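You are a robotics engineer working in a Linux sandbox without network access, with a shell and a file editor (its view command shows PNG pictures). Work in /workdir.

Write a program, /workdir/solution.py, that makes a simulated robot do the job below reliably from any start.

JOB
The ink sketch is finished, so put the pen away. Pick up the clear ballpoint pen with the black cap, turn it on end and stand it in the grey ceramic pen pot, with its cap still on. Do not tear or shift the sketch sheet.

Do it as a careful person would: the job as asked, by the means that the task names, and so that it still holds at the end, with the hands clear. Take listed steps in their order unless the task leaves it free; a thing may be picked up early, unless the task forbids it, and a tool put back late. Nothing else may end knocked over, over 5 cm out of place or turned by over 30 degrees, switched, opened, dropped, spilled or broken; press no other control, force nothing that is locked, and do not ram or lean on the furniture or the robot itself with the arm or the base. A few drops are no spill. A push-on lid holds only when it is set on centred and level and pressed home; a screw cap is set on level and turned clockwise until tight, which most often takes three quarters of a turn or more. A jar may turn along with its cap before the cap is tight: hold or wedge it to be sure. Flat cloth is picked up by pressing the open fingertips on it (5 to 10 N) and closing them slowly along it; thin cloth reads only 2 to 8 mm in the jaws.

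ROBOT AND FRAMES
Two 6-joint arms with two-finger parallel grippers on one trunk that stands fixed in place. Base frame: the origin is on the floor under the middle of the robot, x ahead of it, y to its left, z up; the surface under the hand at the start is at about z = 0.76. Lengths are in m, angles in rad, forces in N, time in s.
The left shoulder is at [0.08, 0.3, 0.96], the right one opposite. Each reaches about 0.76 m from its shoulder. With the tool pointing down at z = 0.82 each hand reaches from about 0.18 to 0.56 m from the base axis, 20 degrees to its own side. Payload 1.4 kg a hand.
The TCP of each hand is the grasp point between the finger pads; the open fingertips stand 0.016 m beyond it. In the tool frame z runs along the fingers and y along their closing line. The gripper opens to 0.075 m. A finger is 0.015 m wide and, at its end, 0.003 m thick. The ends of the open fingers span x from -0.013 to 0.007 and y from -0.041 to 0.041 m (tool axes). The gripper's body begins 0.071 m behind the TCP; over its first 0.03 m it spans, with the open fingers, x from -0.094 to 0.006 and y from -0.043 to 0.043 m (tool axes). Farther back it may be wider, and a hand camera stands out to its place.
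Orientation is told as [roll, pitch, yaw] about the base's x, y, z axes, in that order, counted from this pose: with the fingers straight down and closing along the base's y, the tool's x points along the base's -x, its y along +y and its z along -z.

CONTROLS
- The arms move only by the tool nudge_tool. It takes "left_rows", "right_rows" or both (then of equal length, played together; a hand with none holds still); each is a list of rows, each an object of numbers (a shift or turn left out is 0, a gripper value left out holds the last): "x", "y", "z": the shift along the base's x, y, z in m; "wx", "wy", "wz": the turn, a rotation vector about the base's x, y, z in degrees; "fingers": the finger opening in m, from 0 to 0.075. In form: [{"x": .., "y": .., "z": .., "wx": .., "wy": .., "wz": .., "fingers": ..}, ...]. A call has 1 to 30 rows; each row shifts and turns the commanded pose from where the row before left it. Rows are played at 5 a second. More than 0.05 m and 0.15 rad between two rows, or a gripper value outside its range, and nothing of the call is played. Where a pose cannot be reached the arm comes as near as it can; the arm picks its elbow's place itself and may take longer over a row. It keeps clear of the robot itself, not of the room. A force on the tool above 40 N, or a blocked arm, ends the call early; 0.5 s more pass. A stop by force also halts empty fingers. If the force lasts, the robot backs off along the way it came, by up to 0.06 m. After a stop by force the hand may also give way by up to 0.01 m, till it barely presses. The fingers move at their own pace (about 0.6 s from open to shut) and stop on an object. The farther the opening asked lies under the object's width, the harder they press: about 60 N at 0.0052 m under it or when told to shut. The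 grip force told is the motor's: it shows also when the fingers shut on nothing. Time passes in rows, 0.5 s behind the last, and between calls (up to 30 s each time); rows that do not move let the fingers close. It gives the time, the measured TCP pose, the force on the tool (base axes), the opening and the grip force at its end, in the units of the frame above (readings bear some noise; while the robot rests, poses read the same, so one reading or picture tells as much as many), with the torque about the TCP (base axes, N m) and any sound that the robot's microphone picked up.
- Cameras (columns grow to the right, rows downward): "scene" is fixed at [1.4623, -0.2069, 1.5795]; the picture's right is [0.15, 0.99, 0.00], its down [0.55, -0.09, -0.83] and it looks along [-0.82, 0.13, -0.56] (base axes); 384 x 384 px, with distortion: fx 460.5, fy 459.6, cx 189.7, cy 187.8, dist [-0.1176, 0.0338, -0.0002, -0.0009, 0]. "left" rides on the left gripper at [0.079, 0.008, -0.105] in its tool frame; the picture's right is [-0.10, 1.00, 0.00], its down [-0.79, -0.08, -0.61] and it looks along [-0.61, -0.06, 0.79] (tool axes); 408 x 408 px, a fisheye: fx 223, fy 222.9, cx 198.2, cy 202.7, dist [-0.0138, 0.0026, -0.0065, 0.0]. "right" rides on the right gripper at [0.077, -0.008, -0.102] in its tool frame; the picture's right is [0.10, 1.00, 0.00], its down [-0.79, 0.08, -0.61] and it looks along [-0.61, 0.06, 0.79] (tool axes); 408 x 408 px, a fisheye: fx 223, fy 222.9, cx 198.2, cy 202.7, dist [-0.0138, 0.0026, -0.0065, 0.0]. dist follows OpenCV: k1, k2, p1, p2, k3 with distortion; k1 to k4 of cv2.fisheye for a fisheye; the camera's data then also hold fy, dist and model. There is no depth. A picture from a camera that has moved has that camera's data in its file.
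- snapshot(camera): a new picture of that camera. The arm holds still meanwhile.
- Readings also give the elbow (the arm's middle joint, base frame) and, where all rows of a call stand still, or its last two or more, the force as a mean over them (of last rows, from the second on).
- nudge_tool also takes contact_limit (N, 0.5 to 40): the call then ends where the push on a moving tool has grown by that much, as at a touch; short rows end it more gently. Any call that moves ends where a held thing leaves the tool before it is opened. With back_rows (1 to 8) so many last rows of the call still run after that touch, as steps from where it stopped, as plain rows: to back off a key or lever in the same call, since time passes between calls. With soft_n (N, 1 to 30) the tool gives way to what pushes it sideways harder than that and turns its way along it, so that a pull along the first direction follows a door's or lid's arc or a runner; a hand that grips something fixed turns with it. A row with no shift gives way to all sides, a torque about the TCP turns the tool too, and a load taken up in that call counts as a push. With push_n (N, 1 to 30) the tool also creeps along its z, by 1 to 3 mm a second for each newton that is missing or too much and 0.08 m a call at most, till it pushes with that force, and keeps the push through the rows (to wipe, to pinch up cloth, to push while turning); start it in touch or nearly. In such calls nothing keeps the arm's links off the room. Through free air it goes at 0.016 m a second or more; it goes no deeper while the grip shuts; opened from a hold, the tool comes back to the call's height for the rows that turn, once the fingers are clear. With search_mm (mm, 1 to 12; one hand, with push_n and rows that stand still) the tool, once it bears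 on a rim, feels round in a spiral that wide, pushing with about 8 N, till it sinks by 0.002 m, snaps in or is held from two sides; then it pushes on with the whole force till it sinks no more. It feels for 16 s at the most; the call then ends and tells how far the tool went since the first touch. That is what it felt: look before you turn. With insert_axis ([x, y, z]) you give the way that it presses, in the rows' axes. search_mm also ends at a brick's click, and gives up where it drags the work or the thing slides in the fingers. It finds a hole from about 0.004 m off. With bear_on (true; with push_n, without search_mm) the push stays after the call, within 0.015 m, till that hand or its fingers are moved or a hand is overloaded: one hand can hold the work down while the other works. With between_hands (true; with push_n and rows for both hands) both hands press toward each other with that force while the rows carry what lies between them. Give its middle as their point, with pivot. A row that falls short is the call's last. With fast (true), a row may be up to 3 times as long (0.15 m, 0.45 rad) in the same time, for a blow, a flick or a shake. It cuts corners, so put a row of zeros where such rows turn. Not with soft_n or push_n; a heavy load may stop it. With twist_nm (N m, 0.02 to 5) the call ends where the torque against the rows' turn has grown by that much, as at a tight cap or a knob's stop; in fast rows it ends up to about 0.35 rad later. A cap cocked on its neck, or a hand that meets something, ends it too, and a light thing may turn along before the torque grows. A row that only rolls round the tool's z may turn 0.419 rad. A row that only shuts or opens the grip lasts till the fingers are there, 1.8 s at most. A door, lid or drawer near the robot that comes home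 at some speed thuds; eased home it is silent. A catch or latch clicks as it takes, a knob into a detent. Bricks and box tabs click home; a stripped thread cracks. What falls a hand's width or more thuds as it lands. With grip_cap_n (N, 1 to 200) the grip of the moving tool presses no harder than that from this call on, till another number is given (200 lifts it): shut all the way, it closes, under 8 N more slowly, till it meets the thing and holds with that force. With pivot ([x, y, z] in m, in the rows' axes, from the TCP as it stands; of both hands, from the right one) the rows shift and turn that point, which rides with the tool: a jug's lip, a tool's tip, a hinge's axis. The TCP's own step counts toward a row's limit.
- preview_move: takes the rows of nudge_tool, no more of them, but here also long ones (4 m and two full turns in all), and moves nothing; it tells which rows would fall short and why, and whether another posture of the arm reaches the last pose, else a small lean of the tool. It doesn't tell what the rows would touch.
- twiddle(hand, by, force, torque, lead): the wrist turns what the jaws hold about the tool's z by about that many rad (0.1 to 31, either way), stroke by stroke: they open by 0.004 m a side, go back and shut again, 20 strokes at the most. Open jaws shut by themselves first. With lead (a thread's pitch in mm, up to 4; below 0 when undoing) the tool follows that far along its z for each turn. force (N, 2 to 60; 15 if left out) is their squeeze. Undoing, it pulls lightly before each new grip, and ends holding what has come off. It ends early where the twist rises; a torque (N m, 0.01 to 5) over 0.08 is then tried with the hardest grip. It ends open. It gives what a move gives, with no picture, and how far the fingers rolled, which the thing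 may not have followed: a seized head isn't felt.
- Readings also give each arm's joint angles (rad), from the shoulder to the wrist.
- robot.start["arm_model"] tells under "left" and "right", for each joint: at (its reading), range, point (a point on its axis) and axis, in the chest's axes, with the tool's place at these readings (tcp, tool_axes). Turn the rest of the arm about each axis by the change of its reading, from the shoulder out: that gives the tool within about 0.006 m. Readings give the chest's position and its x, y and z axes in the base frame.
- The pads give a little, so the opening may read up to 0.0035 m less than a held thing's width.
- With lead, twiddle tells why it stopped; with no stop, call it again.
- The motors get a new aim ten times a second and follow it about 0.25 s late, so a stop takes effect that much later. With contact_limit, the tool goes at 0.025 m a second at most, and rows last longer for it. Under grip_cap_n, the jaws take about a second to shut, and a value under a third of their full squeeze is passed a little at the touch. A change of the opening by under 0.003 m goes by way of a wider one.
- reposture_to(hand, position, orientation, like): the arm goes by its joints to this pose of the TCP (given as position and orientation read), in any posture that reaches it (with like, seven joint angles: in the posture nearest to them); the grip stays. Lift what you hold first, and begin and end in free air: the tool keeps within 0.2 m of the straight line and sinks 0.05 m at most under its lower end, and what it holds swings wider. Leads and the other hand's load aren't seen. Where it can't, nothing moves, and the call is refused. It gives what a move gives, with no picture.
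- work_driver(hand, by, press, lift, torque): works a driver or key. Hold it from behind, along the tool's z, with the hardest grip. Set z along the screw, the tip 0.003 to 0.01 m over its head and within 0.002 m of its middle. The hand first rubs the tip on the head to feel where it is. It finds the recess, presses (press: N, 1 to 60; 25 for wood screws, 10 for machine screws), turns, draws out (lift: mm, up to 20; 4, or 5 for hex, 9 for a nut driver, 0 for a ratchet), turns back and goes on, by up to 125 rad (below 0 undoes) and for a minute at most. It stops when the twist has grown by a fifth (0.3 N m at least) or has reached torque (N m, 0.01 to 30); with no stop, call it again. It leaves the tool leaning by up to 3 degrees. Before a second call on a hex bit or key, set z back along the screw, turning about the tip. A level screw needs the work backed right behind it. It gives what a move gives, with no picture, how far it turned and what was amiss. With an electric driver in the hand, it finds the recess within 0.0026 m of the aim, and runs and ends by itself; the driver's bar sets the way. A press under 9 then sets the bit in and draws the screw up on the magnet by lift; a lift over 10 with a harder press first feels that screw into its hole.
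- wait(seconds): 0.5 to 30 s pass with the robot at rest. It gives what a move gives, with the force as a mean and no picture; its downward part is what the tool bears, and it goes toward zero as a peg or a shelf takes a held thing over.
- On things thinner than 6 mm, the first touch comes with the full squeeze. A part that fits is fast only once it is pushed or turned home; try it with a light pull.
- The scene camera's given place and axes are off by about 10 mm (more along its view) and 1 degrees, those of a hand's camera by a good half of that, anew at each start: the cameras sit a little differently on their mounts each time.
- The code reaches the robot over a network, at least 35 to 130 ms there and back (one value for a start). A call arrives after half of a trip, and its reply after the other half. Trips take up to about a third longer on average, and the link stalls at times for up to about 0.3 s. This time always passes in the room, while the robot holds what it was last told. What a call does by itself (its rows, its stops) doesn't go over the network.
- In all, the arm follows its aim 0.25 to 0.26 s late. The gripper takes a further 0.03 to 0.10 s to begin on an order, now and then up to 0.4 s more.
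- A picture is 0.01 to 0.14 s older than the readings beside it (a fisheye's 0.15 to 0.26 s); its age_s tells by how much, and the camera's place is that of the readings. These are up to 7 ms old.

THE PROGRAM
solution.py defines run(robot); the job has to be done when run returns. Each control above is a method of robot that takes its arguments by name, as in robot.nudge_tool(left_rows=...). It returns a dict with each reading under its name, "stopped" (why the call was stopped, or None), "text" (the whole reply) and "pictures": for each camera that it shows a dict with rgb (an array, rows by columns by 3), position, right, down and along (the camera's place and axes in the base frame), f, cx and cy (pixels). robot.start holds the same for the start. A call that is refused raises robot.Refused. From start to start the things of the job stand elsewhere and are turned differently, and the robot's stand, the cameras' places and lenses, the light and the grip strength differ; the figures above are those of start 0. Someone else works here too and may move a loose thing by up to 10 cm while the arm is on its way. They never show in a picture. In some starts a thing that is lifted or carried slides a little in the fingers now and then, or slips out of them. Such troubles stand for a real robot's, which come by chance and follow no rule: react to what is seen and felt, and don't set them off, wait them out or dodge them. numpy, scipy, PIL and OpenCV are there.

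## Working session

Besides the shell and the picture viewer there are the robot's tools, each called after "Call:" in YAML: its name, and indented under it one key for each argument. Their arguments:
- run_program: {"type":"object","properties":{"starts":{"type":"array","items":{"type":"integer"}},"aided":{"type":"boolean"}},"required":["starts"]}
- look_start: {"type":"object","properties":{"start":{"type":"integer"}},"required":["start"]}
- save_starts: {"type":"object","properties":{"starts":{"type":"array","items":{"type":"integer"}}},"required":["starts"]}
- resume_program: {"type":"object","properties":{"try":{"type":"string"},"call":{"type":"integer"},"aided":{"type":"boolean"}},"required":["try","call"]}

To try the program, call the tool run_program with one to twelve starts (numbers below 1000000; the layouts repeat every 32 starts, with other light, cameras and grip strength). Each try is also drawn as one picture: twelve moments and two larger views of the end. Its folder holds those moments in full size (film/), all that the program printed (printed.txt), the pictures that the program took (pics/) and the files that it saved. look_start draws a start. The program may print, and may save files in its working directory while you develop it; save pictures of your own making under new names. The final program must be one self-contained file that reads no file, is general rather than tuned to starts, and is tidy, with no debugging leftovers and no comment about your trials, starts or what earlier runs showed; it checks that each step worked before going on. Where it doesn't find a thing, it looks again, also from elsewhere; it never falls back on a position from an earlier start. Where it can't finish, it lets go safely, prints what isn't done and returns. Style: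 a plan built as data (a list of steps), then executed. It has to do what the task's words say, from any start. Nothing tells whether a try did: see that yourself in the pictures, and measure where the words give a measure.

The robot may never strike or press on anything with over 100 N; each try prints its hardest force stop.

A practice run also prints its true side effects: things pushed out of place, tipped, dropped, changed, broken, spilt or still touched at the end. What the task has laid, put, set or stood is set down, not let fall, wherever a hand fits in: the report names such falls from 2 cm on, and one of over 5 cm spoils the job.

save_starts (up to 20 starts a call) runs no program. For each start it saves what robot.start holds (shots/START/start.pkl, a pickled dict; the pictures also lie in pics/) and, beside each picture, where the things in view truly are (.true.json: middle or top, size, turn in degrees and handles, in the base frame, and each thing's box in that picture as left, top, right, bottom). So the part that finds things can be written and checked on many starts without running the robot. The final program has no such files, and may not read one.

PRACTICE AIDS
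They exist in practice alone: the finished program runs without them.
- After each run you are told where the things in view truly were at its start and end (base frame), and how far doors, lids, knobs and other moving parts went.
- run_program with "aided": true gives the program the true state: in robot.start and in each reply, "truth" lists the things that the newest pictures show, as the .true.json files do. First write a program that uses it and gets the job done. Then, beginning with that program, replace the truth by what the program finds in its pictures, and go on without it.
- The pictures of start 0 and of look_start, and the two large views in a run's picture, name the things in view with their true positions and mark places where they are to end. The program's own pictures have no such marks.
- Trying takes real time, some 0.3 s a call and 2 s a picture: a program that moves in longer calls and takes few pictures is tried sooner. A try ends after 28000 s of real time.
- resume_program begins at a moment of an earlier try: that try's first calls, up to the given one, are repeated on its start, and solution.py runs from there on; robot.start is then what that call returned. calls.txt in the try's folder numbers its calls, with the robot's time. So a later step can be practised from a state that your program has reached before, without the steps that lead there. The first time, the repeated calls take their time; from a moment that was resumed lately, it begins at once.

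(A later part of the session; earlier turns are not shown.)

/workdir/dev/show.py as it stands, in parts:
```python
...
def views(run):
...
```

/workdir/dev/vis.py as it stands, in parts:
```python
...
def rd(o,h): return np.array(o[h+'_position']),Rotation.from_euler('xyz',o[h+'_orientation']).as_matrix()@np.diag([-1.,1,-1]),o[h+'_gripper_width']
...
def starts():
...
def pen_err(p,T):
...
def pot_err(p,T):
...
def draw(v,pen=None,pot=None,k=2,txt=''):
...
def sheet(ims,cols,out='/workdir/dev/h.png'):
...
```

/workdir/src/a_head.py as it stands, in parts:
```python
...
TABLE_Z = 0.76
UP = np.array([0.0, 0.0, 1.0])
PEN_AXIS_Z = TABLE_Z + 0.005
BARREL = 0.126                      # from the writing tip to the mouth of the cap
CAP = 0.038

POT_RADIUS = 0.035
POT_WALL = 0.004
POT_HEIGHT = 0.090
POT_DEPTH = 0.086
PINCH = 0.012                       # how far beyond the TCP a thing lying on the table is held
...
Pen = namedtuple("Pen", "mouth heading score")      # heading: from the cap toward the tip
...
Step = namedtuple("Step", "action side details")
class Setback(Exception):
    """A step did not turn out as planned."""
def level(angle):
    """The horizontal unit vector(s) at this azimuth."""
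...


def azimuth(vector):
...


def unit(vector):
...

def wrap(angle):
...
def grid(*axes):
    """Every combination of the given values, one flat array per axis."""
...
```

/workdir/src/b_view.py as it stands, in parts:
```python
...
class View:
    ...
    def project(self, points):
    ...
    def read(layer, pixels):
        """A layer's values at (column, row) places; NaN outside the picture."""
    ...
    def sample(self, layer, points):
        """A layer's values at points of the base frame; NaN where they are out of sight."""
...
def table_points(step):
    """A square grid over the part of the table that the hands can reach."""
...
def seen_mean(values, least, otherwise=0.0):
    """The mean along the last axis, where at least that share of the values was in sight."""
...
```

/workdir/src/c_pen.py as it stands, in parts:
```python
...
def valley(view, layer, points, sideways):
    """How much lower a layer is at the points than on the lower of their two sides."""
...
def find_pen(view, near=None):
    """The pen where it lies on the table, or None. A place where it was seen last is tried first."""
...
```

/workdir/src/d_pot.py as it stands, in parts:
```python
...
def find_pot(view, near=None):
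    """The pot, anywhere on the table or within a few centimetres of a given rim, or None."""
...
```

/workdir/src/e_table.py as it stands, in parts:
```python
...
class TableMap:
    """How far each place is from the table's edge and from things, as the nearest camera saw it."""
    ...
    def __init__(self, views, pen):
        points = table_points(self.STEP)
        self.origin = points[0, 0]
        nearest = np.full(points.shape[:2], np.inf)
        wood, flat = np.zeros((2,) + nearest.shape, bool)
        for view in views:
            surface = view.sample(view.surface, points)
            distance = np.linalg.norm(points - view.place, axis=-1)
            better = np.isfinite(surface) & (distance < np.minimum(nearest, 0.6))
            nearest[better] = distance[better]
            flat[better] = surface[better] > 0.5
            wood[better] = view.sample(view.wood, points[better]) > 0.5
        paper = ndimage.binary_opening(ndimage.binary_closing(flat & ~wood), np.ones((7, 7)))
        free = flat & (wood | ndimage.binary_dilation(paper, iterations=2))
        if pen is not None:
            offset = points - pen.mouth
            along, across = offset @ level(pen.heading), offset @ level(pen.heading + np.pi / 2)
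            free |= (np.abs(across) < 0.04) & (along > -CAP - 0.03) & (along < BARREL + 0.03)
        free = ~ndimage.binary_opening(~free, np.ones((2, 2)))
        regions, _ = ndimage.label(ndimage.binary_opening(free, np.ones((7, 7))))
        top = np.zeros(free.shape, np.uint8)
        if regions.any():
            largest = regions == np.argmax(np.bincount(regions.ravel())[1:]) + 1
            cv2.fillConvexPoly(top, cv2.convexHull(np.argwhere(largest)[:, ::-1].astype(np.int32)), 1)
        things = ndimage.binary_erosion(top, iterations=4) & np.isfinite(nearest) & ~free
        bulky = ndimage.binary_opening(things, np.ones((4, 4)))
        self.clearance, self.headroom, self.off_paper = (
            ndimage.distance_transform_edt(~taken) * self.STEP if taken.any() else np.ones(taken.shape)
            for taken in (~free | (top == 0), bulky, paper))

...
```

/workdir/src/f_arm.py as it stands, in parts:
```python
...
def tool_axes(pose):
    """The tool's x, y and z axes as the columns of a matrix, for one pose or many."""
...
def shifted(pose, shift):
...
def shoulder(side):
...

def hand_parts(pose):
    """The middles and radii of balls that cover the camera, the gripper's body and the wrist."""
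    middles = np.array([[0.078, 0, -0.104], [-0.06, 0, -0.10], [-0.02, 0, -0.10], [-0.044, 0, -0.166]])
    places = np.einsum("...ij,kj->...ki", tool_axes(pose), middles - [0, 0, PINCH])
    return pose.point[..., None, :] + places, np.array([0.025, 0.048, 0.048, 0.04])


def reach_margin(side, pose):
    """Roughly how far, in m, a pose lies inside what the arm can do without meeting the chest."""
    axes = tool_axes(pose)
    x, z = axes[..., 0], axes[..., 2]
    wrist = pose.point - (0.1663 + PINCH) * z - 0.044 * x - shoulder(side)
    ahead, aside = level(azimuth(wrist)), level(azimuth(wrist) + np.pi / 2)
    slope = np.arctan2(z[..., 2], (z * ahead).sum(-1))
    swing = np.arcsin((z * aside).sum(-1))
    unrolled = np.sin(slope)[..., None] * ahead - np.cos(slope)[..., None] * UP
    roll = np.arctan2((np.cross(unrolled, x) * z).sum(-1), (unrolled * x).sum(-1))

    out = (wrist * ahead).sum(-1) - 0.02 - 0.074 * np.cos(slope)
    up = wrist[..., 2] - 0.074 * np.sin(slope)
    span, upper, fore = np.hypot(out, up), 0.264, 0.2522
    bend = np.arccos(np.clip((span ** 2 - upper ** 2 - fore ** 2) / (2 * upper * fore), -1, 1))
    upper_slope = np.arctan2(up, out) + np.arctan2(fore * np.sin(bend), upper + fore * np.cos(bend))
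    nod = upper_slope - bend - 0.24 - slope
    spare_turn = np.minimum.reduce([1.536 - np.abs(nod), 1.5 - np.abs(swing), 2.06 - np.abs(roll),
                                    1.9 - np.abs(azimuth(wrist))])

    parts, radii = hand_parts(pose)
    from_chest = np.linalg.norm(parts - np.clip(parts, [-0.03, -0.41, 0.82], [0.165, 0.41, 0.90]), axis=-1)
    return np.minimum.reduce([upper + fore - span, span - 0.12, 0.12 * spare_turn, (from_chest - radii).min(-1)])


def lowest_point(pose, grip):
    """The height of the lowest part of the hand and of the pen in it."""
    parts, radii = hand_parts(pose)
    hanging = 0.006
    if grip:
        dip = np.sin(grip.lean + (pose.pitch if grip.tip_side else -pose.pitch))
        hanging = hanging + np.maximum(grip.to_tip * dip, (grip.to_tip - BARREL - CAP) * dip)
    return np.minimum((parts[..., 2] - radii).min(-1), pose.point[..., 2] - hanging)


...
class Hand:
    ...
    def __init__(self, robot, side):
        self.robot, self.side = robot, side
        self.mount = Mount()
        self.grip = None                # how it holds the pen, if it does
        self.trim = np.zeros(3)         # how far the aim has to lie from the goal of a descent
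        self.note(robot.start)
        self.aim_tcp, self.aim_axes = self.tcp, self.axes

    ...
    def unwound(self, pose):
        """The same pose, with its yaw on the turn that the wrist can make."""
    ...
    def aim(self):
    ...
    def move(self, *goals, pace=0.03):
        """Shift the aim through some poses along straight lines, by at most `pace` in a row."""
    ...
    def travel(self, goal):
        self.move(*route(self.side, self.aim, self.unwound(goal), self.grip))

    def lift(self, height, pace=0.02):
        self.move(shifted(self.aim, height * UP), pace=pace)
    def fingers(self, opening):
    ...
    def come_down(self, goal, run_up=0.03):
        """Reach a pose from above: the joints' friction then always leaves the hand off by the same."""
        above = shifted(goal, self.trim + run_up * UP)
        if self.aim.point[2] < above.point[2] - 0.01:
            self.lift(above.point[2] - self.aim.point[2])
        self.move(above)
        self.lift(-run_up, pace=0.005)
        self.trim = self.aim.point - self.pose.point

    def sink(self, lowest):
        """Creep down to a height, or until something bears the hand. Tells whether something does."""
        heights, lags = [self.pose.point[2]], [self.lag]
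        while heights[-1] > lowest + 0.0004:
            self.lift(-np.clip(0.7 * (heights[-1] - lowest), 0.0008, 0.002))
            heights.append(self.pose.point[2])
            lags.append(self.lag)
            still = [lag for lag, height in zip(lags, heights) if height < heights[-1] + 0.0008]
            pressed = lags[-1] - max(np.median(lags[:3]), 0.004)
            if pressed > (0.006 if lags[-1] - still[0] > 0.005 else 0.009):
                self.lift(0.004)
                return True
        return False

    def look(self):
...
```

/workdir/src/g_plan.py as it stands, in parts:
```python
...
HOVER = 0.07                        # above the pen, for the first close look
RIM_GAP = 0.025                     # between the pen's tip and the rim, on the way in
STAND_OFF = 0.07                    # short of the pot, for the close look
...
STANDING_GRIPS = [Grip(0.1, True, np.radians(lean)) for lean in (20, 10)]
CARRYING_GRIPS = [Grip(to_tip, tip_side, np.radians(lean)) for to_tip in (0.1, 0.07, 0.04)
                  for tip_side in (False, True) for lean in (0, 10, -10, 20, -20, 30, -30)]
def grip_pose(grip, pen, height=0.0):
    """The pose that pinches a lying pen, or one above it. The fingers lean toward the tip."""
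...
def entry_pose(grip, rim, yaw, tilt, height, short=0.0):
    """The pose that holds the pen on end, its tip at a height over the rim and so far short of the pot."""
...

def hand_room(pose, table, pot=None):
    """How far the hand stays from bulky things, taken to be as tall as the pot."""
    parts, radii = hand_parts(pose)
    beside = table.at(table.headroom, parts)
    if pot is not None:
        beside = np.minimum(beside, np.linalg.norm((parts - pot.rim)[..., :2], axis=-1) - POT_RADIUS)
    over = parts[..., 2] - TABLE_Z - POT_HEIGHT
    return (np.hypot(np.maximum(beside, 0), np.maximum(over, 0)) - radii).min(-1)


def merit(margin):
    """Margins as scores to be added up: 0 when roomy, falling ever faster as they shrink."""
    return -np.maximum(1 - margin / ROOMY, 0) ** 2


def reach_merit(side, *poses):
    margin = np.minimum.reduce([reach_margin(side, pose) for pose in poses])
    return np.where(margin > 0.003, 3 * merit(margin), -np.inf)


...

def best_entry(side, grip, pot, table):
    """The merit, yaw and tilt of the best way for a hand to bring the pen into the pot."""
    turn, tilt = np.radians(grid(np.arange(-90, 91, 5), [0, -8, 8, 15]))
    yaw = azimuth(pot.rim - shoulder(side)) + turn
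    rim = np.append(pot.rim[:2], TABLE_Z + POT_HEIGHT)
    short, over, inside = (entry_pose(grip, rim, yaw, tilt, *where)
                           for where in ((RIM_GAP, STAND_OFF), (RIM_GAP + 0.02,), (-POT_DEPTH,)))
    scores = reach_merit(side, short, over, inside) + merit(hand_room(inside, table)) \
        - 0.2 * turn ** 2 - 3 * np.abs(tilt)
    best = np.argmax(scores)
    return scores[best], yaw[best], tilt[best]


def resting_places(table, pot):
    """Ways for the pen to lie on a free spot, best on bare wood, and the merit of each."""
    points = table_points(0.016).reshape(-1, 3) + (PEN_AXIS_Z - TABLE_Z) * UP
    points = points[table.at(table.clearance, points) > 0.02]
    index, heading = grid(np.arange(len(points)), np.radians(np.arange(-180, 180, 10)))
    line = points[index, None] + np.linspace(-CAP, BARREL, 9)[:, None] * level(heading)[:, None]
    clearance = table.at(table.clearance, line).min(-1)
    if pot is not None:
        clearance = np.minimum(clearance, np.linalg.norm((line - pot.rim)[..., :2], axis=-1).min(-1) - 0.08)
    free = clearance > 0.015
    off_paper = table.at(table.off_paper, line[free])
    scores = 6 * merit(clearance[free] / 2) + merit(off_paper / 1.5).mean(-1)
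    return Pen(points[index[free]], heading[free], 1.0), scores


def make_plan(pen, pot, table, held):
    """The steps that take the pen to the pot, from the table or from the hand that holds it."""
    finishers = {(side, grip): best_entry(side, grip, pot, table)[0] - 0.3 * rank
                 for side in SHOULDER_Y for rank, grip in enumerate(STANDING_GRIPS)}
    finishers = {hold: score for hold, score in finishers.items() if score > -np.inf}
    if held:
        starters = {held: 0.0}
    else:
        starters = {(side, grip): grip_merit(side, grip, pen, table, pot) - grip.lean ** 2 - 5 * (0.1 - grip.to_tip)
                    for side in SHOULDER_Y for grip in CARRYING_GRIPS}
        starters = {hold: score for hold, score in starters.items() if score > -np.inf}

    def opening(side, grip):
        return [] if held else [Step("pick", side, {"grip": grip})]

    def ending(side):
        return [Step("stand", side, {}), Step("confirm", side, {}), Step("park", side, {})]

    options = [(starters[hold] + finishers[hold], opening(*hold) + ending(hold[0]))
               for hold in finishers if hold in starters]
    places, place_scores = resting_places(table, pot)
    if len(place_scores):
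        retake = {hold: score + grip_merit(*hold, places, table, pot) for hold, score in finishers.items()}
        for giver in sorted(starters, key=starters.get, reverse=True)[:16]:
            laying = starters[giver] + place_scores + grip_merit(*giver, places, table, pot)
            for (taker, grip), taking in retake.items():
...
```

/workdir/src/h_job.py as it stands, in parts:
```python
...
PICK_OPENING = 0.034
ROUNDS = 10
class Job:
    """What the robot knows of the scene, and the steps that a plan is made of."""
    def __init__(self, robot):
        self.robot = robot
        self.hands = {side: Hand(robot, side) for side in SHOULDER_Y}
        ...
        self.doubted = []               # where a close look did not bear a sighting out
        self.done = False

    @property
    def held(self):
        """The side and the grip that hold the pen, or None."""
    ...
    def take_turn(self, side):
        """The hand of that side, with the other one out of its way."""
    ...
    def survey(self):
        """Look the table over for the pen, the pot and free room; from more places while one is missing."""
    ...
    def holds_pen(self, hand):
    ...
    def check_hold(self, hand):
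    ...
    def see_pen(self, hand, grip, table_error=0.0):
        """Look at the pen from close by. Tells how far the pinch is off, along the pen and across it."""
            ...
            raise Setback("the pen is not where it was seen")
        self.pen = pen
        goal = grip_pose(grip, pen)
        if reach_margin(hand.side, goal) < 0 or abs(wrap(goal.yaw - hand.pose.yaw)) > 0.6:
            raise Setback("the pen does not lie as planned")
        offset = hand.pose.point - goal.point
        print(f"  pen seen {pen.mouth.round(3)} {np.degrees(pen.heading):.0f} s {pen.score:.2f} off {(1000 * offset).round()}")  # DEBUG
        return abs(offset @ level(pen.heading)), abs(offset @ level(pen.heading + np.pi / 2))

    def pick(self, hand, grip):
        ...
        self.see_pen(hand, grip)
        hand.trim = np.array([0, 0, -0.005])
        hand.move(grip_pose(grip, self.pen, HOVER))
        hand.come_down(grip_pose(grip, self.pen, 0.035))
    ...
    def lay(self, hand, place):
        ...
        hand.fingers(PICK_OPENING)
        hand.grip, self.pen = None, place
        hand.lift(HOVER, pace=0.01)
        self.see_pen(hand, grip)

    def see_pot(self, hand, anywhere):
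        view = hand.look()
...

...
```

```bash
cd /workdir && sed -i 's/^POT_RADIUS = 0.035/POT_RADIUS = 0.034/' src/a_head.py && cat > src/d_qcheck.py <<'EOF'
# ---------------------------------------------------------------- the pen and the pot together

def ink_line(view, starts, ends, shares):
    """Points along lines, and how strongly a thin dark line shows at each."""
    points = starts[..., None, :] + shares[:, None] * (ends - starts)[..., None, :]
    sideways = unit(np.cross((ends - starts)[..., None, :], points - view.place))
    pixel = np.linalg.norm(points - view.place, axis=-1, keepdims=True) / view.focal[0]
    return points, valley(view, view.light, points, (0.002 + 1.3 * pixel) * sideways)


def pen_enters(view, pot, pinch, tip):
    """Does the held pen show inside the pot's opening, and not in front of its near wall?"""
    across = unit(np.cross(tip - pinch, tip - view.place))
    at_pinch, at_tip = grid(np.arange(-0.002, 0.0021, 0.001), np.arange(-0.012, 0.0121, 0.0005))
    points, ink = ink_line(view, pinch + at_pinch[:, None] * across, tip + at_tip[:, None] * across,
                           np.arange(0.15, 1.0, 0.007))
    best = np.argmax(seen_mean(np.clip(ink, 0, 0.6), 0.3))
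    rays, ink = points[best] - view.place, ink[best]
    drop = np.minimum(rays @ pot.axis, -1e-6)
    on_rim = view.place + rays * ((pot.rim - view.place) @ pot.axis / drop)[:, None] - pot.rim
    radius = np.linalg.norm(on_rim, axis=-1)
    opening = radius < POT_RADIUS - POT_WALL
    near_wall = (radius > POT_RADIUS + POT_WALL) & (on_rim @ (pot.rim - view.place) < 0)
    inside, before = (np.median(np.nan_to_num(ink[part])) if part.any() else 0.0 for part in (opening, near_wall))
    print(f"  enters: inside {inside:.2f} ({opening.sum()}) before {before:.2f} ({near_wall.sum()}) off {at_tip[best]:.4f}")  # DEBUG
    return inside > 0.12 and before < 0.4 * inside


def standing_score(view, pot):
    """0 to 1: does a pen with a black cap lean out of the pot, from its floor over its rim?"""
    toward, foot, askew = grid(np.radians(np.arange(0, 360, 3)), [0.027, 0.02, 0.01, 0.0], [-0.3, 0, 0.3])
    tips = pot.rim - POT_DEPTH * pot.axis - foot[:, None] * level(toward + askew)
    along = unit(pot.rim + 0.027 * level(toward) - tips)
    points = tips[:, None] + (BARREL + np.array([0.005, 0.012, 0.019, 0.026, 0.033]))[:, None] * along[:, None]
    sideways = unit(np.cross(along[:, None], points - view.place))
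    pixel = np.linalg.norm(points - view.place, axis=-1, keepdims=True) / view.focal[0]
    core = np.fmin(*(view.sample(view.light, points + side * 0.002 * sideways) for side in (-1, 1)))
    flank = np.fmin(*(view.sample(view.light, points + side * (0.009 + pixel) * sideways) for side in (-1, 1)))
    cap = seen_mean(np.clip((flank - core) / 0.6, 0, 1), 0.7)
    _, ink = ink_line(view, tips, tips + BARREL * along, np.linspace(0.6, 0.85, 8))
    scores = cap * (0.6 + 0.4 * seen_mean(np.clip(ink / 0.2, 0, 1), 0.5))
    view.best = tips[np.argmax(scores)], along[np.argmax(scores)], cap[np.argmax(scores)]  # DEBUG
    return scores.max()


EOF
cd dev; cat > t_enter.py <<'EOF'
from show import *
for run in sys.argv[1:]:
    V=views(run); print(run)
    for i,(v,c,o,T) in V.items():
        if c=='scene' or not all(k in T for k in('pen pot','ballpoint pen','pen cap')): continue
        t,A,w=rd(o,c)
        if not(0.003<w<0.02) or A[2,2]<-0.85: continue
        p,q=np.array(T['ballpoint pen']['centre']),np.array(T['pen cap']['centre']); u=unit(p-q); tip=p+.073*u; rim=np.array(T['pen pot']['centre'])+.045*UP
        if tip[2]<0.79: continue
        lean=np.radians(10 if (run,c)==('009_start7','left') else 20)
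        tm=t+PINCH*A[:,2]+0.1*(np.cos(lean)*A[:,0]+np.sin(lean)*A[:,2])
        yaw=azimuth(A[:,1])-np.pi/2; B=np.array([level(yaw),level(yaw+np.pi/2),UP])
        pot=find_pot(v,rim+(tm-tip))
        if pot is None: continue
        print(' ',i,'tip',(B@(tip-rim)*1e3).round(),'err',(B@((pot.rim-tm)-(rim-tip))*1e3).round(),end=''); pen_enters(v,pot,t+PINCH*A[:,2],tm)
EOF
python t_enter.py 008_start1 009_start{0,2,4,5,6,7}
cat > t_stand.py <<'EOF'
from show import *
ims=[]
for run in sys.argv[1:]:
    V=views(run)
    for i,(v,c,o,T) in V.items():
        if not all(k in T for k in('pen pot','ballpoint pen')): continue
        if c!='scene' and rd(o,c)[2]<0.02: continue
        inside=T['ballpoint pen']['centre'][2]>0.8
        if not inside and i>8: continue
        pot=find_pot(v)
        if pot is None: print(run,i,'no pot'); continue
        s=standing_score(v,pot); print(run,i,c,inside,'pot %.2f'%pot.score,'score %.2f cap %.2f'%(s,v.best[2]))
        if inside:
            im=draw(v,None,pot,txt='%s %d %.2f'%(run,i,s))
            for q in v.project(v.best[0]+np.array([.09,.11,.126,.164])[:,None]*v.best[1]): cv2.circle(im,tuple(int(x) for x in (q+.5)*2),2,(255,0,255),-1)
            ims.append(im[:560,130:690][::1,::1]); ims[-1]=cv2.resize(ims[-1],(340,340),interpolation=cv2.INTER_AREA)
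sheet(ims[:20],5)
EOF
python t_stand.py 008_start1 009_start{0,2,4,5,6,7}
```

```text
008_start1
  114 tip [-79.   3.  26.] err [ 1. -1.  1.]  enters: inside 0.40 (31) before 0.28 (8) off 0.0000
  118 tip [-60.  -1.   8.] err [1. 0. 1.]  enters: inside 0.46 (25) before 0.10 (5) off 0.0000
  122 tip [ 9. -1. 16.] err [3. 1. 1.]  enters: inside 0.00 (0) before 0.00 (0) off 0.0000
  139 tip [  8.  -1. -17.] err [ 2.  1. -0.]  enters: inside 0.33 (36) before 0.00 (0) off 0.0000
009_start0
  100 tip [-94.  -2.  33.] err [-5. -1. -7.]  enters: inside -0.02 (25) before 0.00 (0) off -0.0015
  103 tip [-70.  -3.   6.] err [-4. -0. -6.]  enters: inside 0.24 (17) before -0.08 (1) off -0.0015
  107 tip [ 5. -2.  8.] err [-14.  -3.   3.]  enters: inside 0.00 (0) before 0.00 (0) off -0.0020
  125 tip [  6.  -0. -23.] err [-0.  5. -2.]  enters: inside 0.52 (17) before -0.03 (14) off -0.0015
009_start2
  106 tip [-87.   2.  29.] err [-2. -1.  0.]  enters: inside 0.30 (28) before 0.11 (9) off 0.0015
  109 tip [-64.   3.  14.] err [-1. -2. -0.]  enters: inside 0.06 (24) before 0.00 (0) off 0.0015
  113 tip [ 5. -0. 16.] err [-4. -0.  3.]  enters: inside 0.00 (0) before 0.00 (0) off 0.0010
  130 tip [  6.  -1. -18.] err [-1.  2.  1.]  enters: inside 0.55 (32) before 0.00 (0) off 0.0005
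009_start4
  109 tip [-75.   8.  18.] err [ 8. -1. -0.]  enters: inside 0.23 (25) before 0.28 (13) off 0.0010
  113 tip [-54.   1.   8.] err [8. 0. 1.]  enters: inside 0.43 (23) before 0.02 (2) off 0.0010
  117 tip [15.  1. 15.] err [ 8.  1. -1.]  enters: inside 0.00 (0) before 0.00 (0) off 0.0010
  134 tip [ 14.   1. -16.] err [ 6.  0. -2.]  enters: inside 0.28 (31) before 0.00 (0) off 0.0010
009_start5
  102 tip [-88.   7.  44.] err [ 1.  2. -2.]  enters: inside -0.14 (29) before 0.00 (0) off -0.0005
  105 tip [-63.   3.  10.] err [ 5.  2. -1.]  enters: inside -0.02 (18) before -0.03 (8) off -0.0010
  109 tip [11.  1. 14.] err [-1.  4.  7.]  enters: inside 0.00 (0) before 0.00 (0) off -0.0010
  127 tip [ 11.   2. -19.] err [5. 2. 4.]  enters: inside 0.46 (26) before -0.01 (7) off -0.0010
009_start6
  110 tip [-83. -12.  25.] err [ 3. -1.  1.]  enters: inside 0.40 (27) before 0.11 (13) off 0.0005
  113 tip [-60.  -1.  13.] err [3. 0. 1.]  enters: inside 0.06 (24) before 0.00 (0) off 0.0000
  117 tip [ 9.  1. 17.] err [3. 3. 2.]  enters: inside 0.00 (0) before 0.00 (0) off -0.0005
  134 tip [ 10.   1. -17.] err [ 3.  1. -1.]  enters: inside 0.39 (33) before 0.00 (0) off 0.0000
009_start7
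  109 tip [-96.  -0.  24.] err [9. 2. 4.]  enters: inside 0.15 (19) before -0.07 (19) off 0.0005
  111 tip [-64.   0.  24.] err [5. 1. 5.]  enters: inside -0.14 (20) before 0.00 (0) off 0.0005
  115 tip [-44.   0.  17.] err [ 8. -1.  4.]  enters: inside -0.04 (7) before 0.00 (0) off 0.0005
  136 tip [ 40.  -2. -20.] err [ 8. -0.  0.]  enters: inside -0.02 (17) before -0.05 (9) off -0.0010
  281 tip [-111.  -26.   51.] err [  1.   1. -12.]  enters: inside 0.15 (7) before 0.17 (2) off 0.0000
  283 tip [-90.  -1.  44.] err [  1.   1. -10.]  enters: inside 0.12 (24) before 0.00 (0) off 0.0000
  286 tip [-66.   1.   1.] err [ 6.  1. -7.]  enters: inside 0.66 (15) before 0.14 (15) off 0.0005
  290 tip [11.  3.  7.] err [5. 1. 0.]  enters: inside 0.14 (3) before 0.00 (0) off 0.0000
  306 tip [ 10.   3. -24.] err [ 7.  0. -1.]  enters: inside 0.65 (19) before -0.03 (15) off 0.0000
008_start1 5 right False pot 0.99 score 0.43 cap 0.59
008_start1 7 right False pot 0.99 score 0.68 cap 0.95
008_start1 159 right True pot 0.89 score 0.79 cap 1.00
008_start1 162 right True pot 0.99 score 0.43 cap 0.71
009_start0 3 right False pot 1.00 score 0.19 cap 0.31
009_start0 5 right False pot 1.00 score 0.14 cap 0.22
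009_start0 8 left False pot 0.95 score 0.05 cap 0.08
009_start0 144 no pot
009_start0 147 right True pot 0.98 score 0.63 cap 1.00
009_start2 3 right False pot 1.00 score 0.16 cap 0.25
009_start2 5 right False pot 1.00 score 0.21 cap 0.32
009_start2 8 no pot
009_start2 149 right True pot 0.87 score 0.74 cap 1.00
009_start2 152 right True pot 0.99 score 0.64 cap 1.00
009_start4 3 right False pot 1.00 score 0.18 cap 0.30
009_start4 5 right False pot 1.00 score 0.28 cap 0.43
009_start4 8 left False pot 0.89 score 0.03 cap 0.05
009_start4 154 right True pot 0.85 score 0.80 cap 1.00
009_start4 157 right True pot 0.99 score 0.64 cap 1.00
009_start5 3 right False pot 1.00 score 0.14 cap 0.23
009_start5 5 right False pot 1.00 score 0.14 cap 0.23
009_start5 8 left False pot 1.00 score 0.19 cap 0.31
009_start5 148 left True pot 0.82 score 0.76 cap 1.00
009_start5 151 left True pot 1.00 score 0.61 cap 0.92
009_start6 3 right False pot 1.00 score 0.13 cap 0.21
009_start6 5 right False pot 1.00 score 0.13 cap 0.21
009_start6 8 left False pot 0.97 score 0.04 cap 0.07
009_start6 152 right True pot 0.84 score 0.76 cap 1.00
009_start6 155 right True pot 1.00 score 0.34 cap 0.57
009_start7 3 right False pot 1.00 score 0.36 cap 0.60
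009_start7 5 right False pot 1.00 score 0.31 cap 0.47
009_start7 8 left False pot 0.89 score 0.04 cap 0.07
009_start7 330 right True pot 0.81 score 0.81 cap 1.00
009_start7 333 right True pot 0.97 score 0.62 cap 0.99
```

View /workdir/dev/h.png

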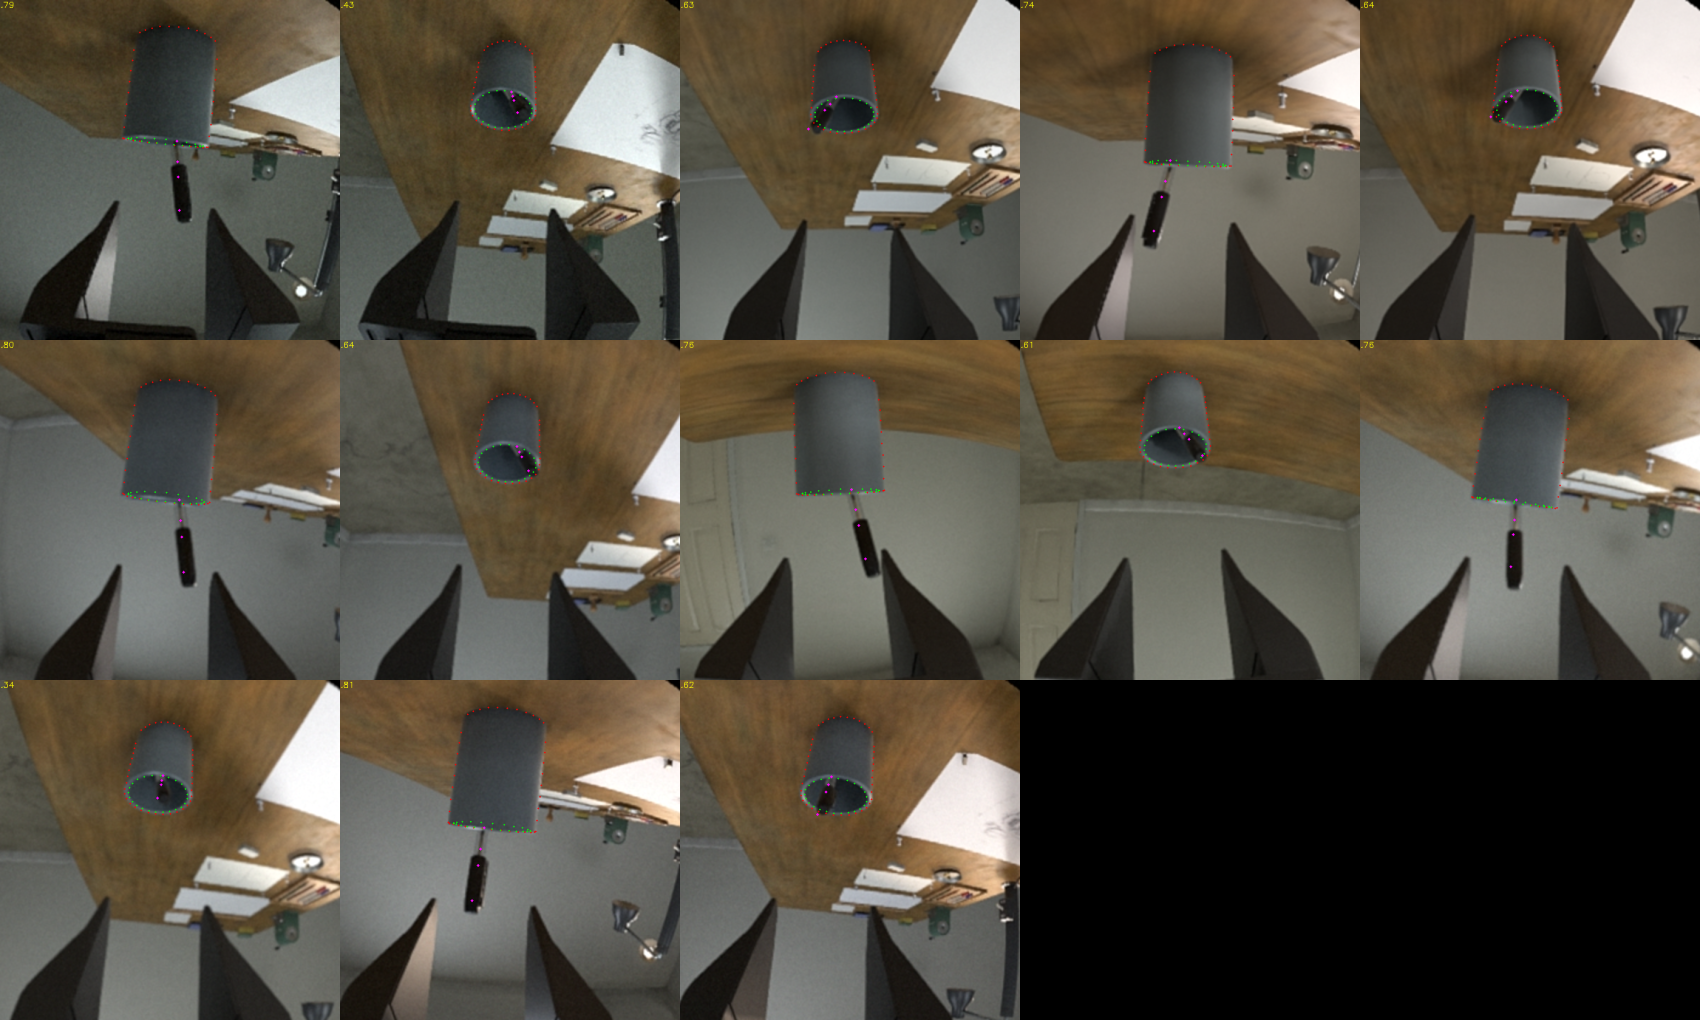

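```bash
cd /workdir && python - <<'EOF'
s=open('src/f_arm.py').read()
a=s.index("def hand_parts"); b=s.index("def reach_margin")
s=s[:a]+'''def hand_parts(pose):
    """The middles and radii of balls that outline the fingers, the gripper's body, the wrist and the camera."""
    balls = np.array([[x, side * y, z, radius] for side in (-1, 1) for x, y, z, radius in [
        (0, 0.02, -0.005, 0.008), (-0.04, 0.02, -0.035, 0.012), (0, 0.045, -0.075, 0.015),
        (-0.045, 0.045, -0.08, 0.015), (-0.085, 0.03, -0.083, 0.017)]]
        + [[-0.044, 0, -0.125, 0.05], [-0.044, 0, -0.166, 0.04], [0.078, 0, -0.104, 0.025]])
    places = np.einsum("...ij,kj->...ki", tool_axes(pose), balls[:, :3] - [0, 0, PINCH])
    return pose.point[..., None, :] + places, balls[:, 3]


'''+s[b:]
s=s.replace('''    hanging = 0.006
    if grip:
        dip = np.sin(grip.lean + (pose.pitch if grip.tip_side else -pose.pitch))
        hanging = hanging + np.maximum(grip.to_tip * dip, (grip.to_tip - BARREL - CAP) * dip)
''','''    hanging = 0.006
    if grip:
        dip = -pen_direction(grip, tool_axes(pose))[..., 2]
        hanging = hanging + np.maximum(grip.to_tip * dip, (grip.to_tip - BARREL - CAP) * dip)
''')
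s=s.replace('''def lowest_point(''','''def pen_direction(grip, axes):
    """From the pinch toward the tip of the held pen."""
    return axes @ [np.cos(grip.lean) * (1 if grip.tip_side else -1), 0, np.sin(grip.lean)]


def lowest_point(''')
s=s.replace('''        self.trim = self.aim.point - self.pose.point

    def sink(self, lowest):''','''        if self.lag > 0.015:
            raise Setback(f"something is in the {self.side} hand's way")
        self.trim = self.aim.point - self.pose.point

    def sink(self, lowest, pace=0.002):''')
s=s.replace("0.0008, 0.002))","0.0008, pace))")
s=s.replace("self.trim = np.zeros(3)         # how far the aim has to lie from the goal of a descent","self.trim = -0.005 * UP         # how far the aim has to lie from the goal of a descent")
s=s.replace('''self.unwound(goal), self.grip))
''','''self.unwound(goal), self.grip))
        self.trim = -0.005 * UP
''')
open('src/f_arm.py','w').write(s)

s=open('src/g_plan.py').read()
a=s.index("def hand_room"); b=s.index("def merit")
s=s[:a]+'''def hand_room(pose, beside):
    """How far the hand stays from things as tall as the pot, given how far places lie beside them."""
    parts, radii = hand_parts(pose)
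    over = parts[..., 2] - TABLE_Z - POT_HEIGHT
    return (np.hypot(np.maximum(beside(parts), 0), np.maximum(over, 0)) - radii).min(-1)


def beside_pot(pot):
    return lambda points: np.linalg.norm((points - pot.rim)[..., :2], axis=-1) - POT_RADIUS


'''+s[b:]
a=s.index("def reach_merit"); b=s.index("def best_entry")
s=s[:a]+'''def strict_merit(margin):
    return np.where(margin > 0.003, 3 * merit(margin), -np.inf)


def reach_merit(side, *poses):
    return strict_merit(np.minimum.reduce([reach_margin(side, pose) for pose in poses]))


def grip_merit(side, grip, pen, table, pot):
    """How well a hand can take, or lay down, a pen that lies there."""
    low = grip_pose(grip, pen)
    score = reach_merit(side, low, shifted(low, HOVER * UP)) + merit(hand_room(low, table.headroom))
    return score + strict_merit(hand_room(low, beside_pot(pot))) if pot else score


'''+s[b:]
s=s.replace('''    scores = reach_merit(side, short, over, inside) + merit(hand_room(inside, table)) \\
        - 0.2 * turn ** 2 - 3 * np.abs(tilt)
''','''    stretch = max(np.linalg.norm((rim - shoulder(side))[:2]) - 0.6, 0)
    scores = reach_merit(side, short, over, inside) + merit(hand_room(inside, table.headroom)) \\
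        - 0.2 * turn ** 2 - 5 * np.abs(tilt) - 30 * stretch
''')
a=s.index("def resting_places"); 
s=s[:a]+'''def resting_places(table, pot):
    """Ways for the pen to lie on a free spot, best on bare wood, and the merit of each."""
    points = table_points(0.016).reshape(-1, 3) + (PEN_AXIS_Z - TABLE_Z) * UP
    points = points[table.clearance(points) > 0.02]
    index, heading = grid(np.arange(len(points)), np.radians(np.arange(-180, 180, 10)))
    line = points[index, None] + np.linspace(-CAP, BARREL, 9)[:, None] * level(heading)[:, None]
    clearance = table.clearance(line).min(-1)
    if pot:
        clearance = np.minimum(clearance, beside_pot(pot)(line).min(-1) - 0.05)
    free = clearance > 0.015
    scores = 6 * merit(clearance[free] / 2) + merit(table.off_paper(line[free]) / 1.5).mean(-1)
    return Pen(points[index[free]], heading[free], 1.0), scores


def best_place(places, scores):
    best = np.argmax(scores)
    return scores[best], Pen(places.mouth[best], places.heading[best], 1.0)


def make_plan(pen, pot, table, held, regrasp):
    """The steps that take the pen to the pot, from the table or from the hand that holds it."""
    finishers = {(side, grip): best_entry(side, grip, pot, table)[0] - 1.5 * rank
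                 for side in SHOULDER_Y for rank, grip in enumerate(STANDING_GRIPS)}
    finishers = {hold: score for hold, score in finishers.items() if score > -np.inf}
    if held:
        starters = {held: 0.0}
    else:
        starters = {(side, grip): grip_merit(side, grip, pen, table, pot) - grip.lean ** 2 - 5 * (0.1 - grip.to_tip)
                    for side in SHOULDER_Y for grip in CARRYING_GRIPS}

    def opening(side, grip):
        return [] if held else [Step("pick", side, {"grip": grip})]

    def ending(side):
        return [Step("stand", side, {}), Step("confirm", side, {}), Step("park", side, {})]

    options = [(starters[hold] + finishers[hold], opening(*hold) + ending(hold[0]))
               for hold in finishers if hold in starters and not regrasp]
    places, place_scores = resting_places(table, pot)
    if len(place_scores):
        retake = {hold: score + grip_merit(*hold, places, table, pot) for hold, score in finishers.items()}
        for giver in sorted(starters, key=starters.get, reverse=True)[:12]:
            laying = starters[giver] + place_scores + grip_merit(*giver, places, table, pot)
            for (taker, grip), taking in retake.items():
                score, place = best_place(places, laying + taking)
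                relay = [Step("lay", giver[0], {"place": place}), Step("pick", taker, {"grip": grip})]
                options.append((score - 2, opening(*giver) + relay + ending(taker)))
    score, plan = max(options, key=lambda option: option[0], default=(-np.inf, []))
    return plan if score > -np.inf else []


def make_retreat(pot, table, held):
    """The steps that leave the hands empty and clear when the job cannot be finished."""
    plan = [Step("park", side, {}) for side in SHOULDER_Y]
    if held:
        places, scores = resting_places(table, pot)
        if len(scores):
            _, place = best_place(places, scores + grip_merit(*held, places, table, pot))
            plan.insert(0, Step("lay", held[0], {"place": place}))
    return plan


'''
s=s.replace("RIM_GAP = 0.025 ","RIM_GAP = 0.02  ")
open('src/g_plan.py','w').write(s)

s=open('src/e_table.py').read()
a=s.index("        self.clearance, self.headroom")
s=s[:a]+'''        self.clearance = self.distance_from(~free | (top == 0))
        self.headroom = self.distance_from(bulky)
        self.off_paper = self.distance_from(paper)

    def distance_from(self, taken):
        """A function that tells how far points lie from the taken cells."""
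        layer = ndimage.distance_transform_edt(~taken) * self.STEP if taken.any() else np.ones(taken.shape)

        def distance(points):
            cells = np.moveaxis((points - self.origin)[..., :2] / self.STEP, -1, 0)
            return ndimage.map_coordinates(layer, cells, order=0, mode="nearest")

        return distance


'''
open('src/e_table.py','w').write(s)

s=open('src/h_job.py').read()
s=s.replace("        hand.trim = np.array([0, 0, -0.005])\n","")
s=s.replace('''        self.done = False
''','''        self.regrasp = False            # the pen does not sit in the fingers as it should
        self.done = False
''',1)
s=s.replace('''        self.pen = pen
        goal = grip_pose(grip, pen)
        if reach_margin(hand.side, goal) < 0 or abs(wrap(goal.yaw - hand.pose.yaw)) > 0.6:
''','''        self.pen = pen
        goal = grip_pose(grip, pen)
        if hand_room(goal, beside_pot(self.pot)) < 0.08:
            self.pot = find_pot(view, near=self.pot.rim) or self.pot
        margin = min(reach_margin(hand.side, goal), hand_room(goal, beside_pot(self.pot)))
        if margin < 0 or abs(wrap(goal.yaw - hand.pose.yaw)) > 0.6:
''')
s=s.replace('''        hand.grip, self.pen = None, place
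        hand.lift(HOVER, pace=0.01)
        self.see_pen(hand, grip)
''','''        hand.grip, self.pen, self.regrasp = None, None, False
        hand.lift(HOVER, pace=0.01)
        self.pen = find_pen(hand.look(), near=place)
        if self.pen is None:
            raise Setback("the pen does not lie where it was laid")
''')
a=s.index("    def see_pot(self")
s=s[:a]+'''    def see_pot(self, hand, anywhere=False):
        view = hand.look()
        pot = find_pot(view, near=self.pot.rim) or (anywhere and find_pot(view))
        print(f"  pot seen {pot and (pot.rim.round(3), round(pot.score, 2))}")  # DEBUG
        if not pot:
            if anywhere:
                self.doubted.append(self.pot.rim)
                self.pot = None
            raise Setback("the pot is not where it was seen")
        self.pot = pot
        return view

    def face_pot(self, hand):
        """Bring the held pen, on end, before the pot. Gives the yaw and the tilt for going in."""
        for _ in range(4):
            score, yaw, tilt = best_entry(hand.side, hand.grip, self.pot, self.table)
            if score == -np.inf:
                raise Setback("the pot is out of this hand's reach")
            rim = np.append(self.pot.rim[:2], TABLE_Z + POT_HEIGHT)
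            before = entry_pose(hand.grip, rim, yaw, tilt, RIM_GAP + 0.015, STAND_OFF)
            hand.travel(before._replace(pitch=np.radians(55)))
            self.check_hold(hand)
            self.see_pot(hand, anywhere=True)
            if np.linalg.norm((self.pot.rim - rim)[:2]) < 0.02:
                return yaw, tilt
        raise Setback("the pot does not stay in one place")

    def stand(self, hand):
        """Turn the held pen on end, lower it into the pot until it stands, and let go."""
        grip = hand.grip
        yaw, tilt = self.face_pot(hand)

        def entry(height, short=0.005):
            return entry_pose(grip, self.pot.rim, yaw, tilt, height, short)

        hand.come_down(entry(0, STAND_OFF))
        self.see_pot(hand)
        for _ in range(3):
            hand.come_down(entry(RIM_GAP))
            blocked = hand.sink(entry(-0.025).point[2], pace=0.003)
            view = self.see_pot(hand)
            pinch = hand.pose.point
            tip = pinch + grip.to_tip * pen_direction(grip, hand.axes)
            centred = np.linalg.norm((pinch - entry(0).point)[:2]) < 0.012
            print(f"  entry blocked {blocked} off {((pinch - entry(0).point) * 1000).round()}")  # DEBUG
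            if pen_enters(view, self.pot, pinch, tip) and centred and not blocked:
                break
        else:
            self.regrasp = True
            raise Setback("the pen does not go into the pot")

        hand.lift(entry(0.025 - POT_DEPTH).point[2] - pinch[2], pace=0.005)
        if not hand.sink(entry(-POT_DEPTH - 0.025).point[2]):
            self.regrasp = True
            raise Setback("the pen did not meet the pot's floor")
        print(f"  floor {((hand.pose.point - entry(-POT_DEPTH).point) * 1000).round()}")  # DEBUG
        hand.look()  # DEBUG
        self.check_hold(hand)
        hand.lift(0.006)
        hand.fingers(0.05)
        hand.grip = self.pen = None
        hand.move(shifted(hand.aim, -0.1 * hand.aim_axes[:, 2]), pace=0.01)

    def confirm(self, hand):
        """See, from beside the pot, that the pen stands in it."""
        grip = STANDING_GRIPS[0]
        rim = np.append(self.pot.rim[:2], TABLE_Z + POT_HEIGHT)
        _, yaw, _ = best_entry(hand.side, grip, self.pot, self.table)
        for turn in (0, 0.5, -0.5):
            pose = entry_pose(grip, rim, yaw + turn, 0.0, -0.02, 0.11)
            if reach_margin(hand.side, pose) > 0.005:
                hand.travel(pose)
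                view = hand.look()
                pot = find_pot(view, near=rim) or find_pot(view)
                print(f"  standing {pot and (round(pot.score, 2), round(standing_score(view, pot), 2))}")  # DEBUG
                if pot and standing_score(view, pot) > 0.55:
                    self.done = True
                    return
        raise Setback("the pen is not seen in the pot")

    def recover(self):
        """After a setback: keep a pen that is still held, and bring the hands up."""
        for hand in self.hands.values():
            if hand.grip and not self.holds_pen(hand):
                hand.grip, self.pen, self.regrasp = None, None, False
            if not hand.grip and hand.opening < 0.025:
                hand.fingers(PICK_OPENING)
            at_pot = hand.aim.pitch > np.radians(50)
            rise = TABLE_Z + (POT_HEIGHT + 0.03 if at_pot else 0.06) - lowest_point(hand.aim, hand.grip)
            if rise > 0.005:
                hand.lift(rise)

    def next_plan(self):
        """Look round as far as needed, and plan the rest of the job."""
        if not (self.pot and (self.pen or self.held)):
            self.survey()
        if not self.pot:
            raise Setback("the pot was not found")
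        if not (self.pen or self.held):
            side = min(SHOULDER_Y, key=lambda s: np.linalg.norm(self.pot.rim - shoulder(s)))
            return [Step("confirm", side, {}), Step("park", side, {})]
        plan = make_plan(self.pen, self.pot, self.table, self.held, self.regrasp)
        if not plan:
            self.pen = self.pot = None
            raise Setback("no way to take the pen to the pot was found")
        return plan

    def attempt(self, planner):
        """Run the steps of one plan, up to the first setback."""
        try:
            self.recover()
            for step in planner():
                print(f"{step.action}: {step.side} hand")
                print("  ", step.details)  # DEBUG
                getattr(self, step.action)(self.take_turn(step.side), **step.details)
        except (Setback, self.robot.Refused) as setback:
            print("setback:", setback)


def run(robot):
    job = Job(robot)
    for _ in range(ROUNDS):
        job.attempt(job.next_plan)
        if job.done:
            print("done: the pen stands in the pot")
            return
    job.attempt(lambda: make_retreat(job.pot, job.table, job.held))
    print("not done: the pen does not stand in the pot")
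'''
open('src/h_job.py','w').write(s)
EOF
dev/build.sh dev; cd dev; cat > t_survey.py <<'EOF'
from show import *
from t_map import mapim
for run in sys.argv[1:]:
    V=views(run); print(run); vs=list(V.values())[:4]; T={}
    for v,c,o,t in vs: T.update(t)
    pens=[];pots=[]
    for v,c,o,_ in vs:
        p=find_pen(v); q=find_pot(v); print('   ',c,pen_err(p,T),'|',pot_err(q,T))
        if p: pens.append((p.score-np.linalg.norm(p[0]-v.place),p))
        if q: pots.append((q.score-np.linalg.norm(q[0]-v.place),q))
    pen,pot=(max(s,key=lambda x:x[0])[1] for s in (pens,pots))
    table=TableMap([v for v,*_ in vs],pen); t=time.time()
    print('   ',[(s.action,s.side,[np.round(np.hstack(x),2) for x in s.details.values()]) for s in make_plan(pen,pot,table,None,False)[:3]],'%.1fs'%(time.time()-t))
EOF
python t_survey.py 008_start1 009_start{0,2,4,5,6,7}
```

```text
1107 solution.py
008_start1
    right al 4 lat 14 ang -0.5 s 1.00 | [ 7. -0.  6.] ax [-1. -0.] s 0.99
    right None | [4. 6. 6.] ax [-1.  0.] s 0.99
    left al -2 lat -12 ang -3.0 s 0.82 | [-13.  -5. -31.] ax [ 3. -1.] s 0.97
    left al -3 lat -22 ang -2.2 s 1.00 | None
    [('pick', 'left', [array([0.1, 0. , 0. ])]), ('lay', 'left', [array([ 0.32,  0.04,  0.76, -1.05,  1.  ])]), ('pick', 'right', [array([0.1 , 1.  , 0.35])])] 1.6s
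009_start0
    right al 58 lat -85 ang 5.8 s 0.88 | [ -3. -11. -19.] ax [4. 4.] s 1.00
    right None | [19.  5.  5.] ax [2. 4.] s 1.00
    left al 29 lat 22 ang -1.5 s 0.97 | [  3. -31.  24.] ax [-1. -0.] s 0.95
    left None | [ -2. -26.  13.] ax [-1. -2.] s 0.95
    [('pick', 'left', [array([0.1 , 0.  , 0.35])]), ('lay', 'left', [array([ 0.37, -0.01,  0.76, -1.05,  1.  ])]), ('pick', 'right', [array([0.1 , 1.  , 0.35])])] 1.5s
009_start2
    right al 25 lat -48 ang 4.0 s 0.83 | [-2.  1. -6.] ax [2. 2.] s 1.00
    right None | [ 7. 16.  5.] ax [1. 1.] s 1.00
    left al 6 lat 7 ang 0.5 s 0.96 | None
    left None | [ 7. 10. -8.] ax [ 1. -3.] s 0.96
    [('pick', 'left', [array([0.1 , 0.  , 0.35])]), ('lay', 'left', [array([ 0.4 ,  0.02,  0.76, -0.87,  1.  ])]), ('pick', 'right', [array([0.1 , 1.  , 0.35])])] 1.5s
009_start4
    right al -24 lat 55 ang -2.7 s 0.68 | [ 9.  6. 11.] ax [-2. -2.] s 1.00
    right al -19 lat 35 ang -2.7 s 0.68 | [-2. 12. -3.] ax [-1. -3.] s 1.00
    left al -3 lat -5 ang 1.5 s 0.72 | [ 16.   4. -11.] ax [ 1. -4.] s 0.89
    left al -8 lat -3 ang 0.8 s 0.99 | None
    [('pick', 'left', [array([0.1 , 0.  , 0.17])]), ('lay', 'left', [array([ 0.32,  0.04,  0.76, -1.05,  1.  ])]), ('pick', 'right', [array([0.1 , 1.  , 0.35])])] 1.6s
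009_start5
    right None | [10. 10.  8.] ax [ 1. -1.] s 1.00
    right None | [4. 8. 0.] ax [ 1. -2.] s 1.00
    left None | [-15.   1. -26.] ax [ 3. -4.] s 1.00
    left al -12 lat 10 ang -5.1 s 1.00 | [-31. -13. -26.] ax [ 4. -3.] s 1.00
    [('pick', 'left', [array([ 0.1 ,  0.  , -0.52])]), ('lay', 'left', [array([ 0.46,  0.17,  0.76, -2.09,  1.  ])]), ('pick', 'left', [array([0.1 , 1.  , 0.35])])] 2.1s
009_start6
    right None | [-0. -7.  1.] ax [ 1. -1.] s 1.00
    right None | [-6. -7.  0.] ax [ 1. -1.] s 1.00
    left al -1 lat -1 ang -2.2 s 0.97 | [ -5.  -4. -17.] ax [ 2. -3.] s 0.97
    left None | [-14.  -5. -23.] ax [ 2. -3.] s 0.95
    [('pick', 'left', [array([0.1 , 0.  , 0.35])]), ('lay', 'left', [array([ 0.4 ,  0.02,  0.76, -0.87,  1.  ])]), ('pick', 'right', [array([0.1 , 1.  , 0.35])])] 1.4s
009_start7
    right al 19 lat -41 ang -4.0 s 0.99 | [-17.  -4. -20.] ax [ 5. -0.] s 1.00
    right al 37 lat -49 ang -2.5 s 0.88 | [-18. -20.  -9.] ax [5. 2.] s 1.00
    left al 8 lat 15 ang 4.0 s 1.00 | [45.  1.  8.] ax [-1. -1.] s 0.89
    left None | None
    [('pick', 'left', [array([0.1 , 0.  , 0.17])]), ('lay', 'left', [array([ 0.43,  0.06,  0.76, -0.52,  1.  ])]), ('pick', 'right', [array([0.1 , 1.  , 0.35])])] 1.5s
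```

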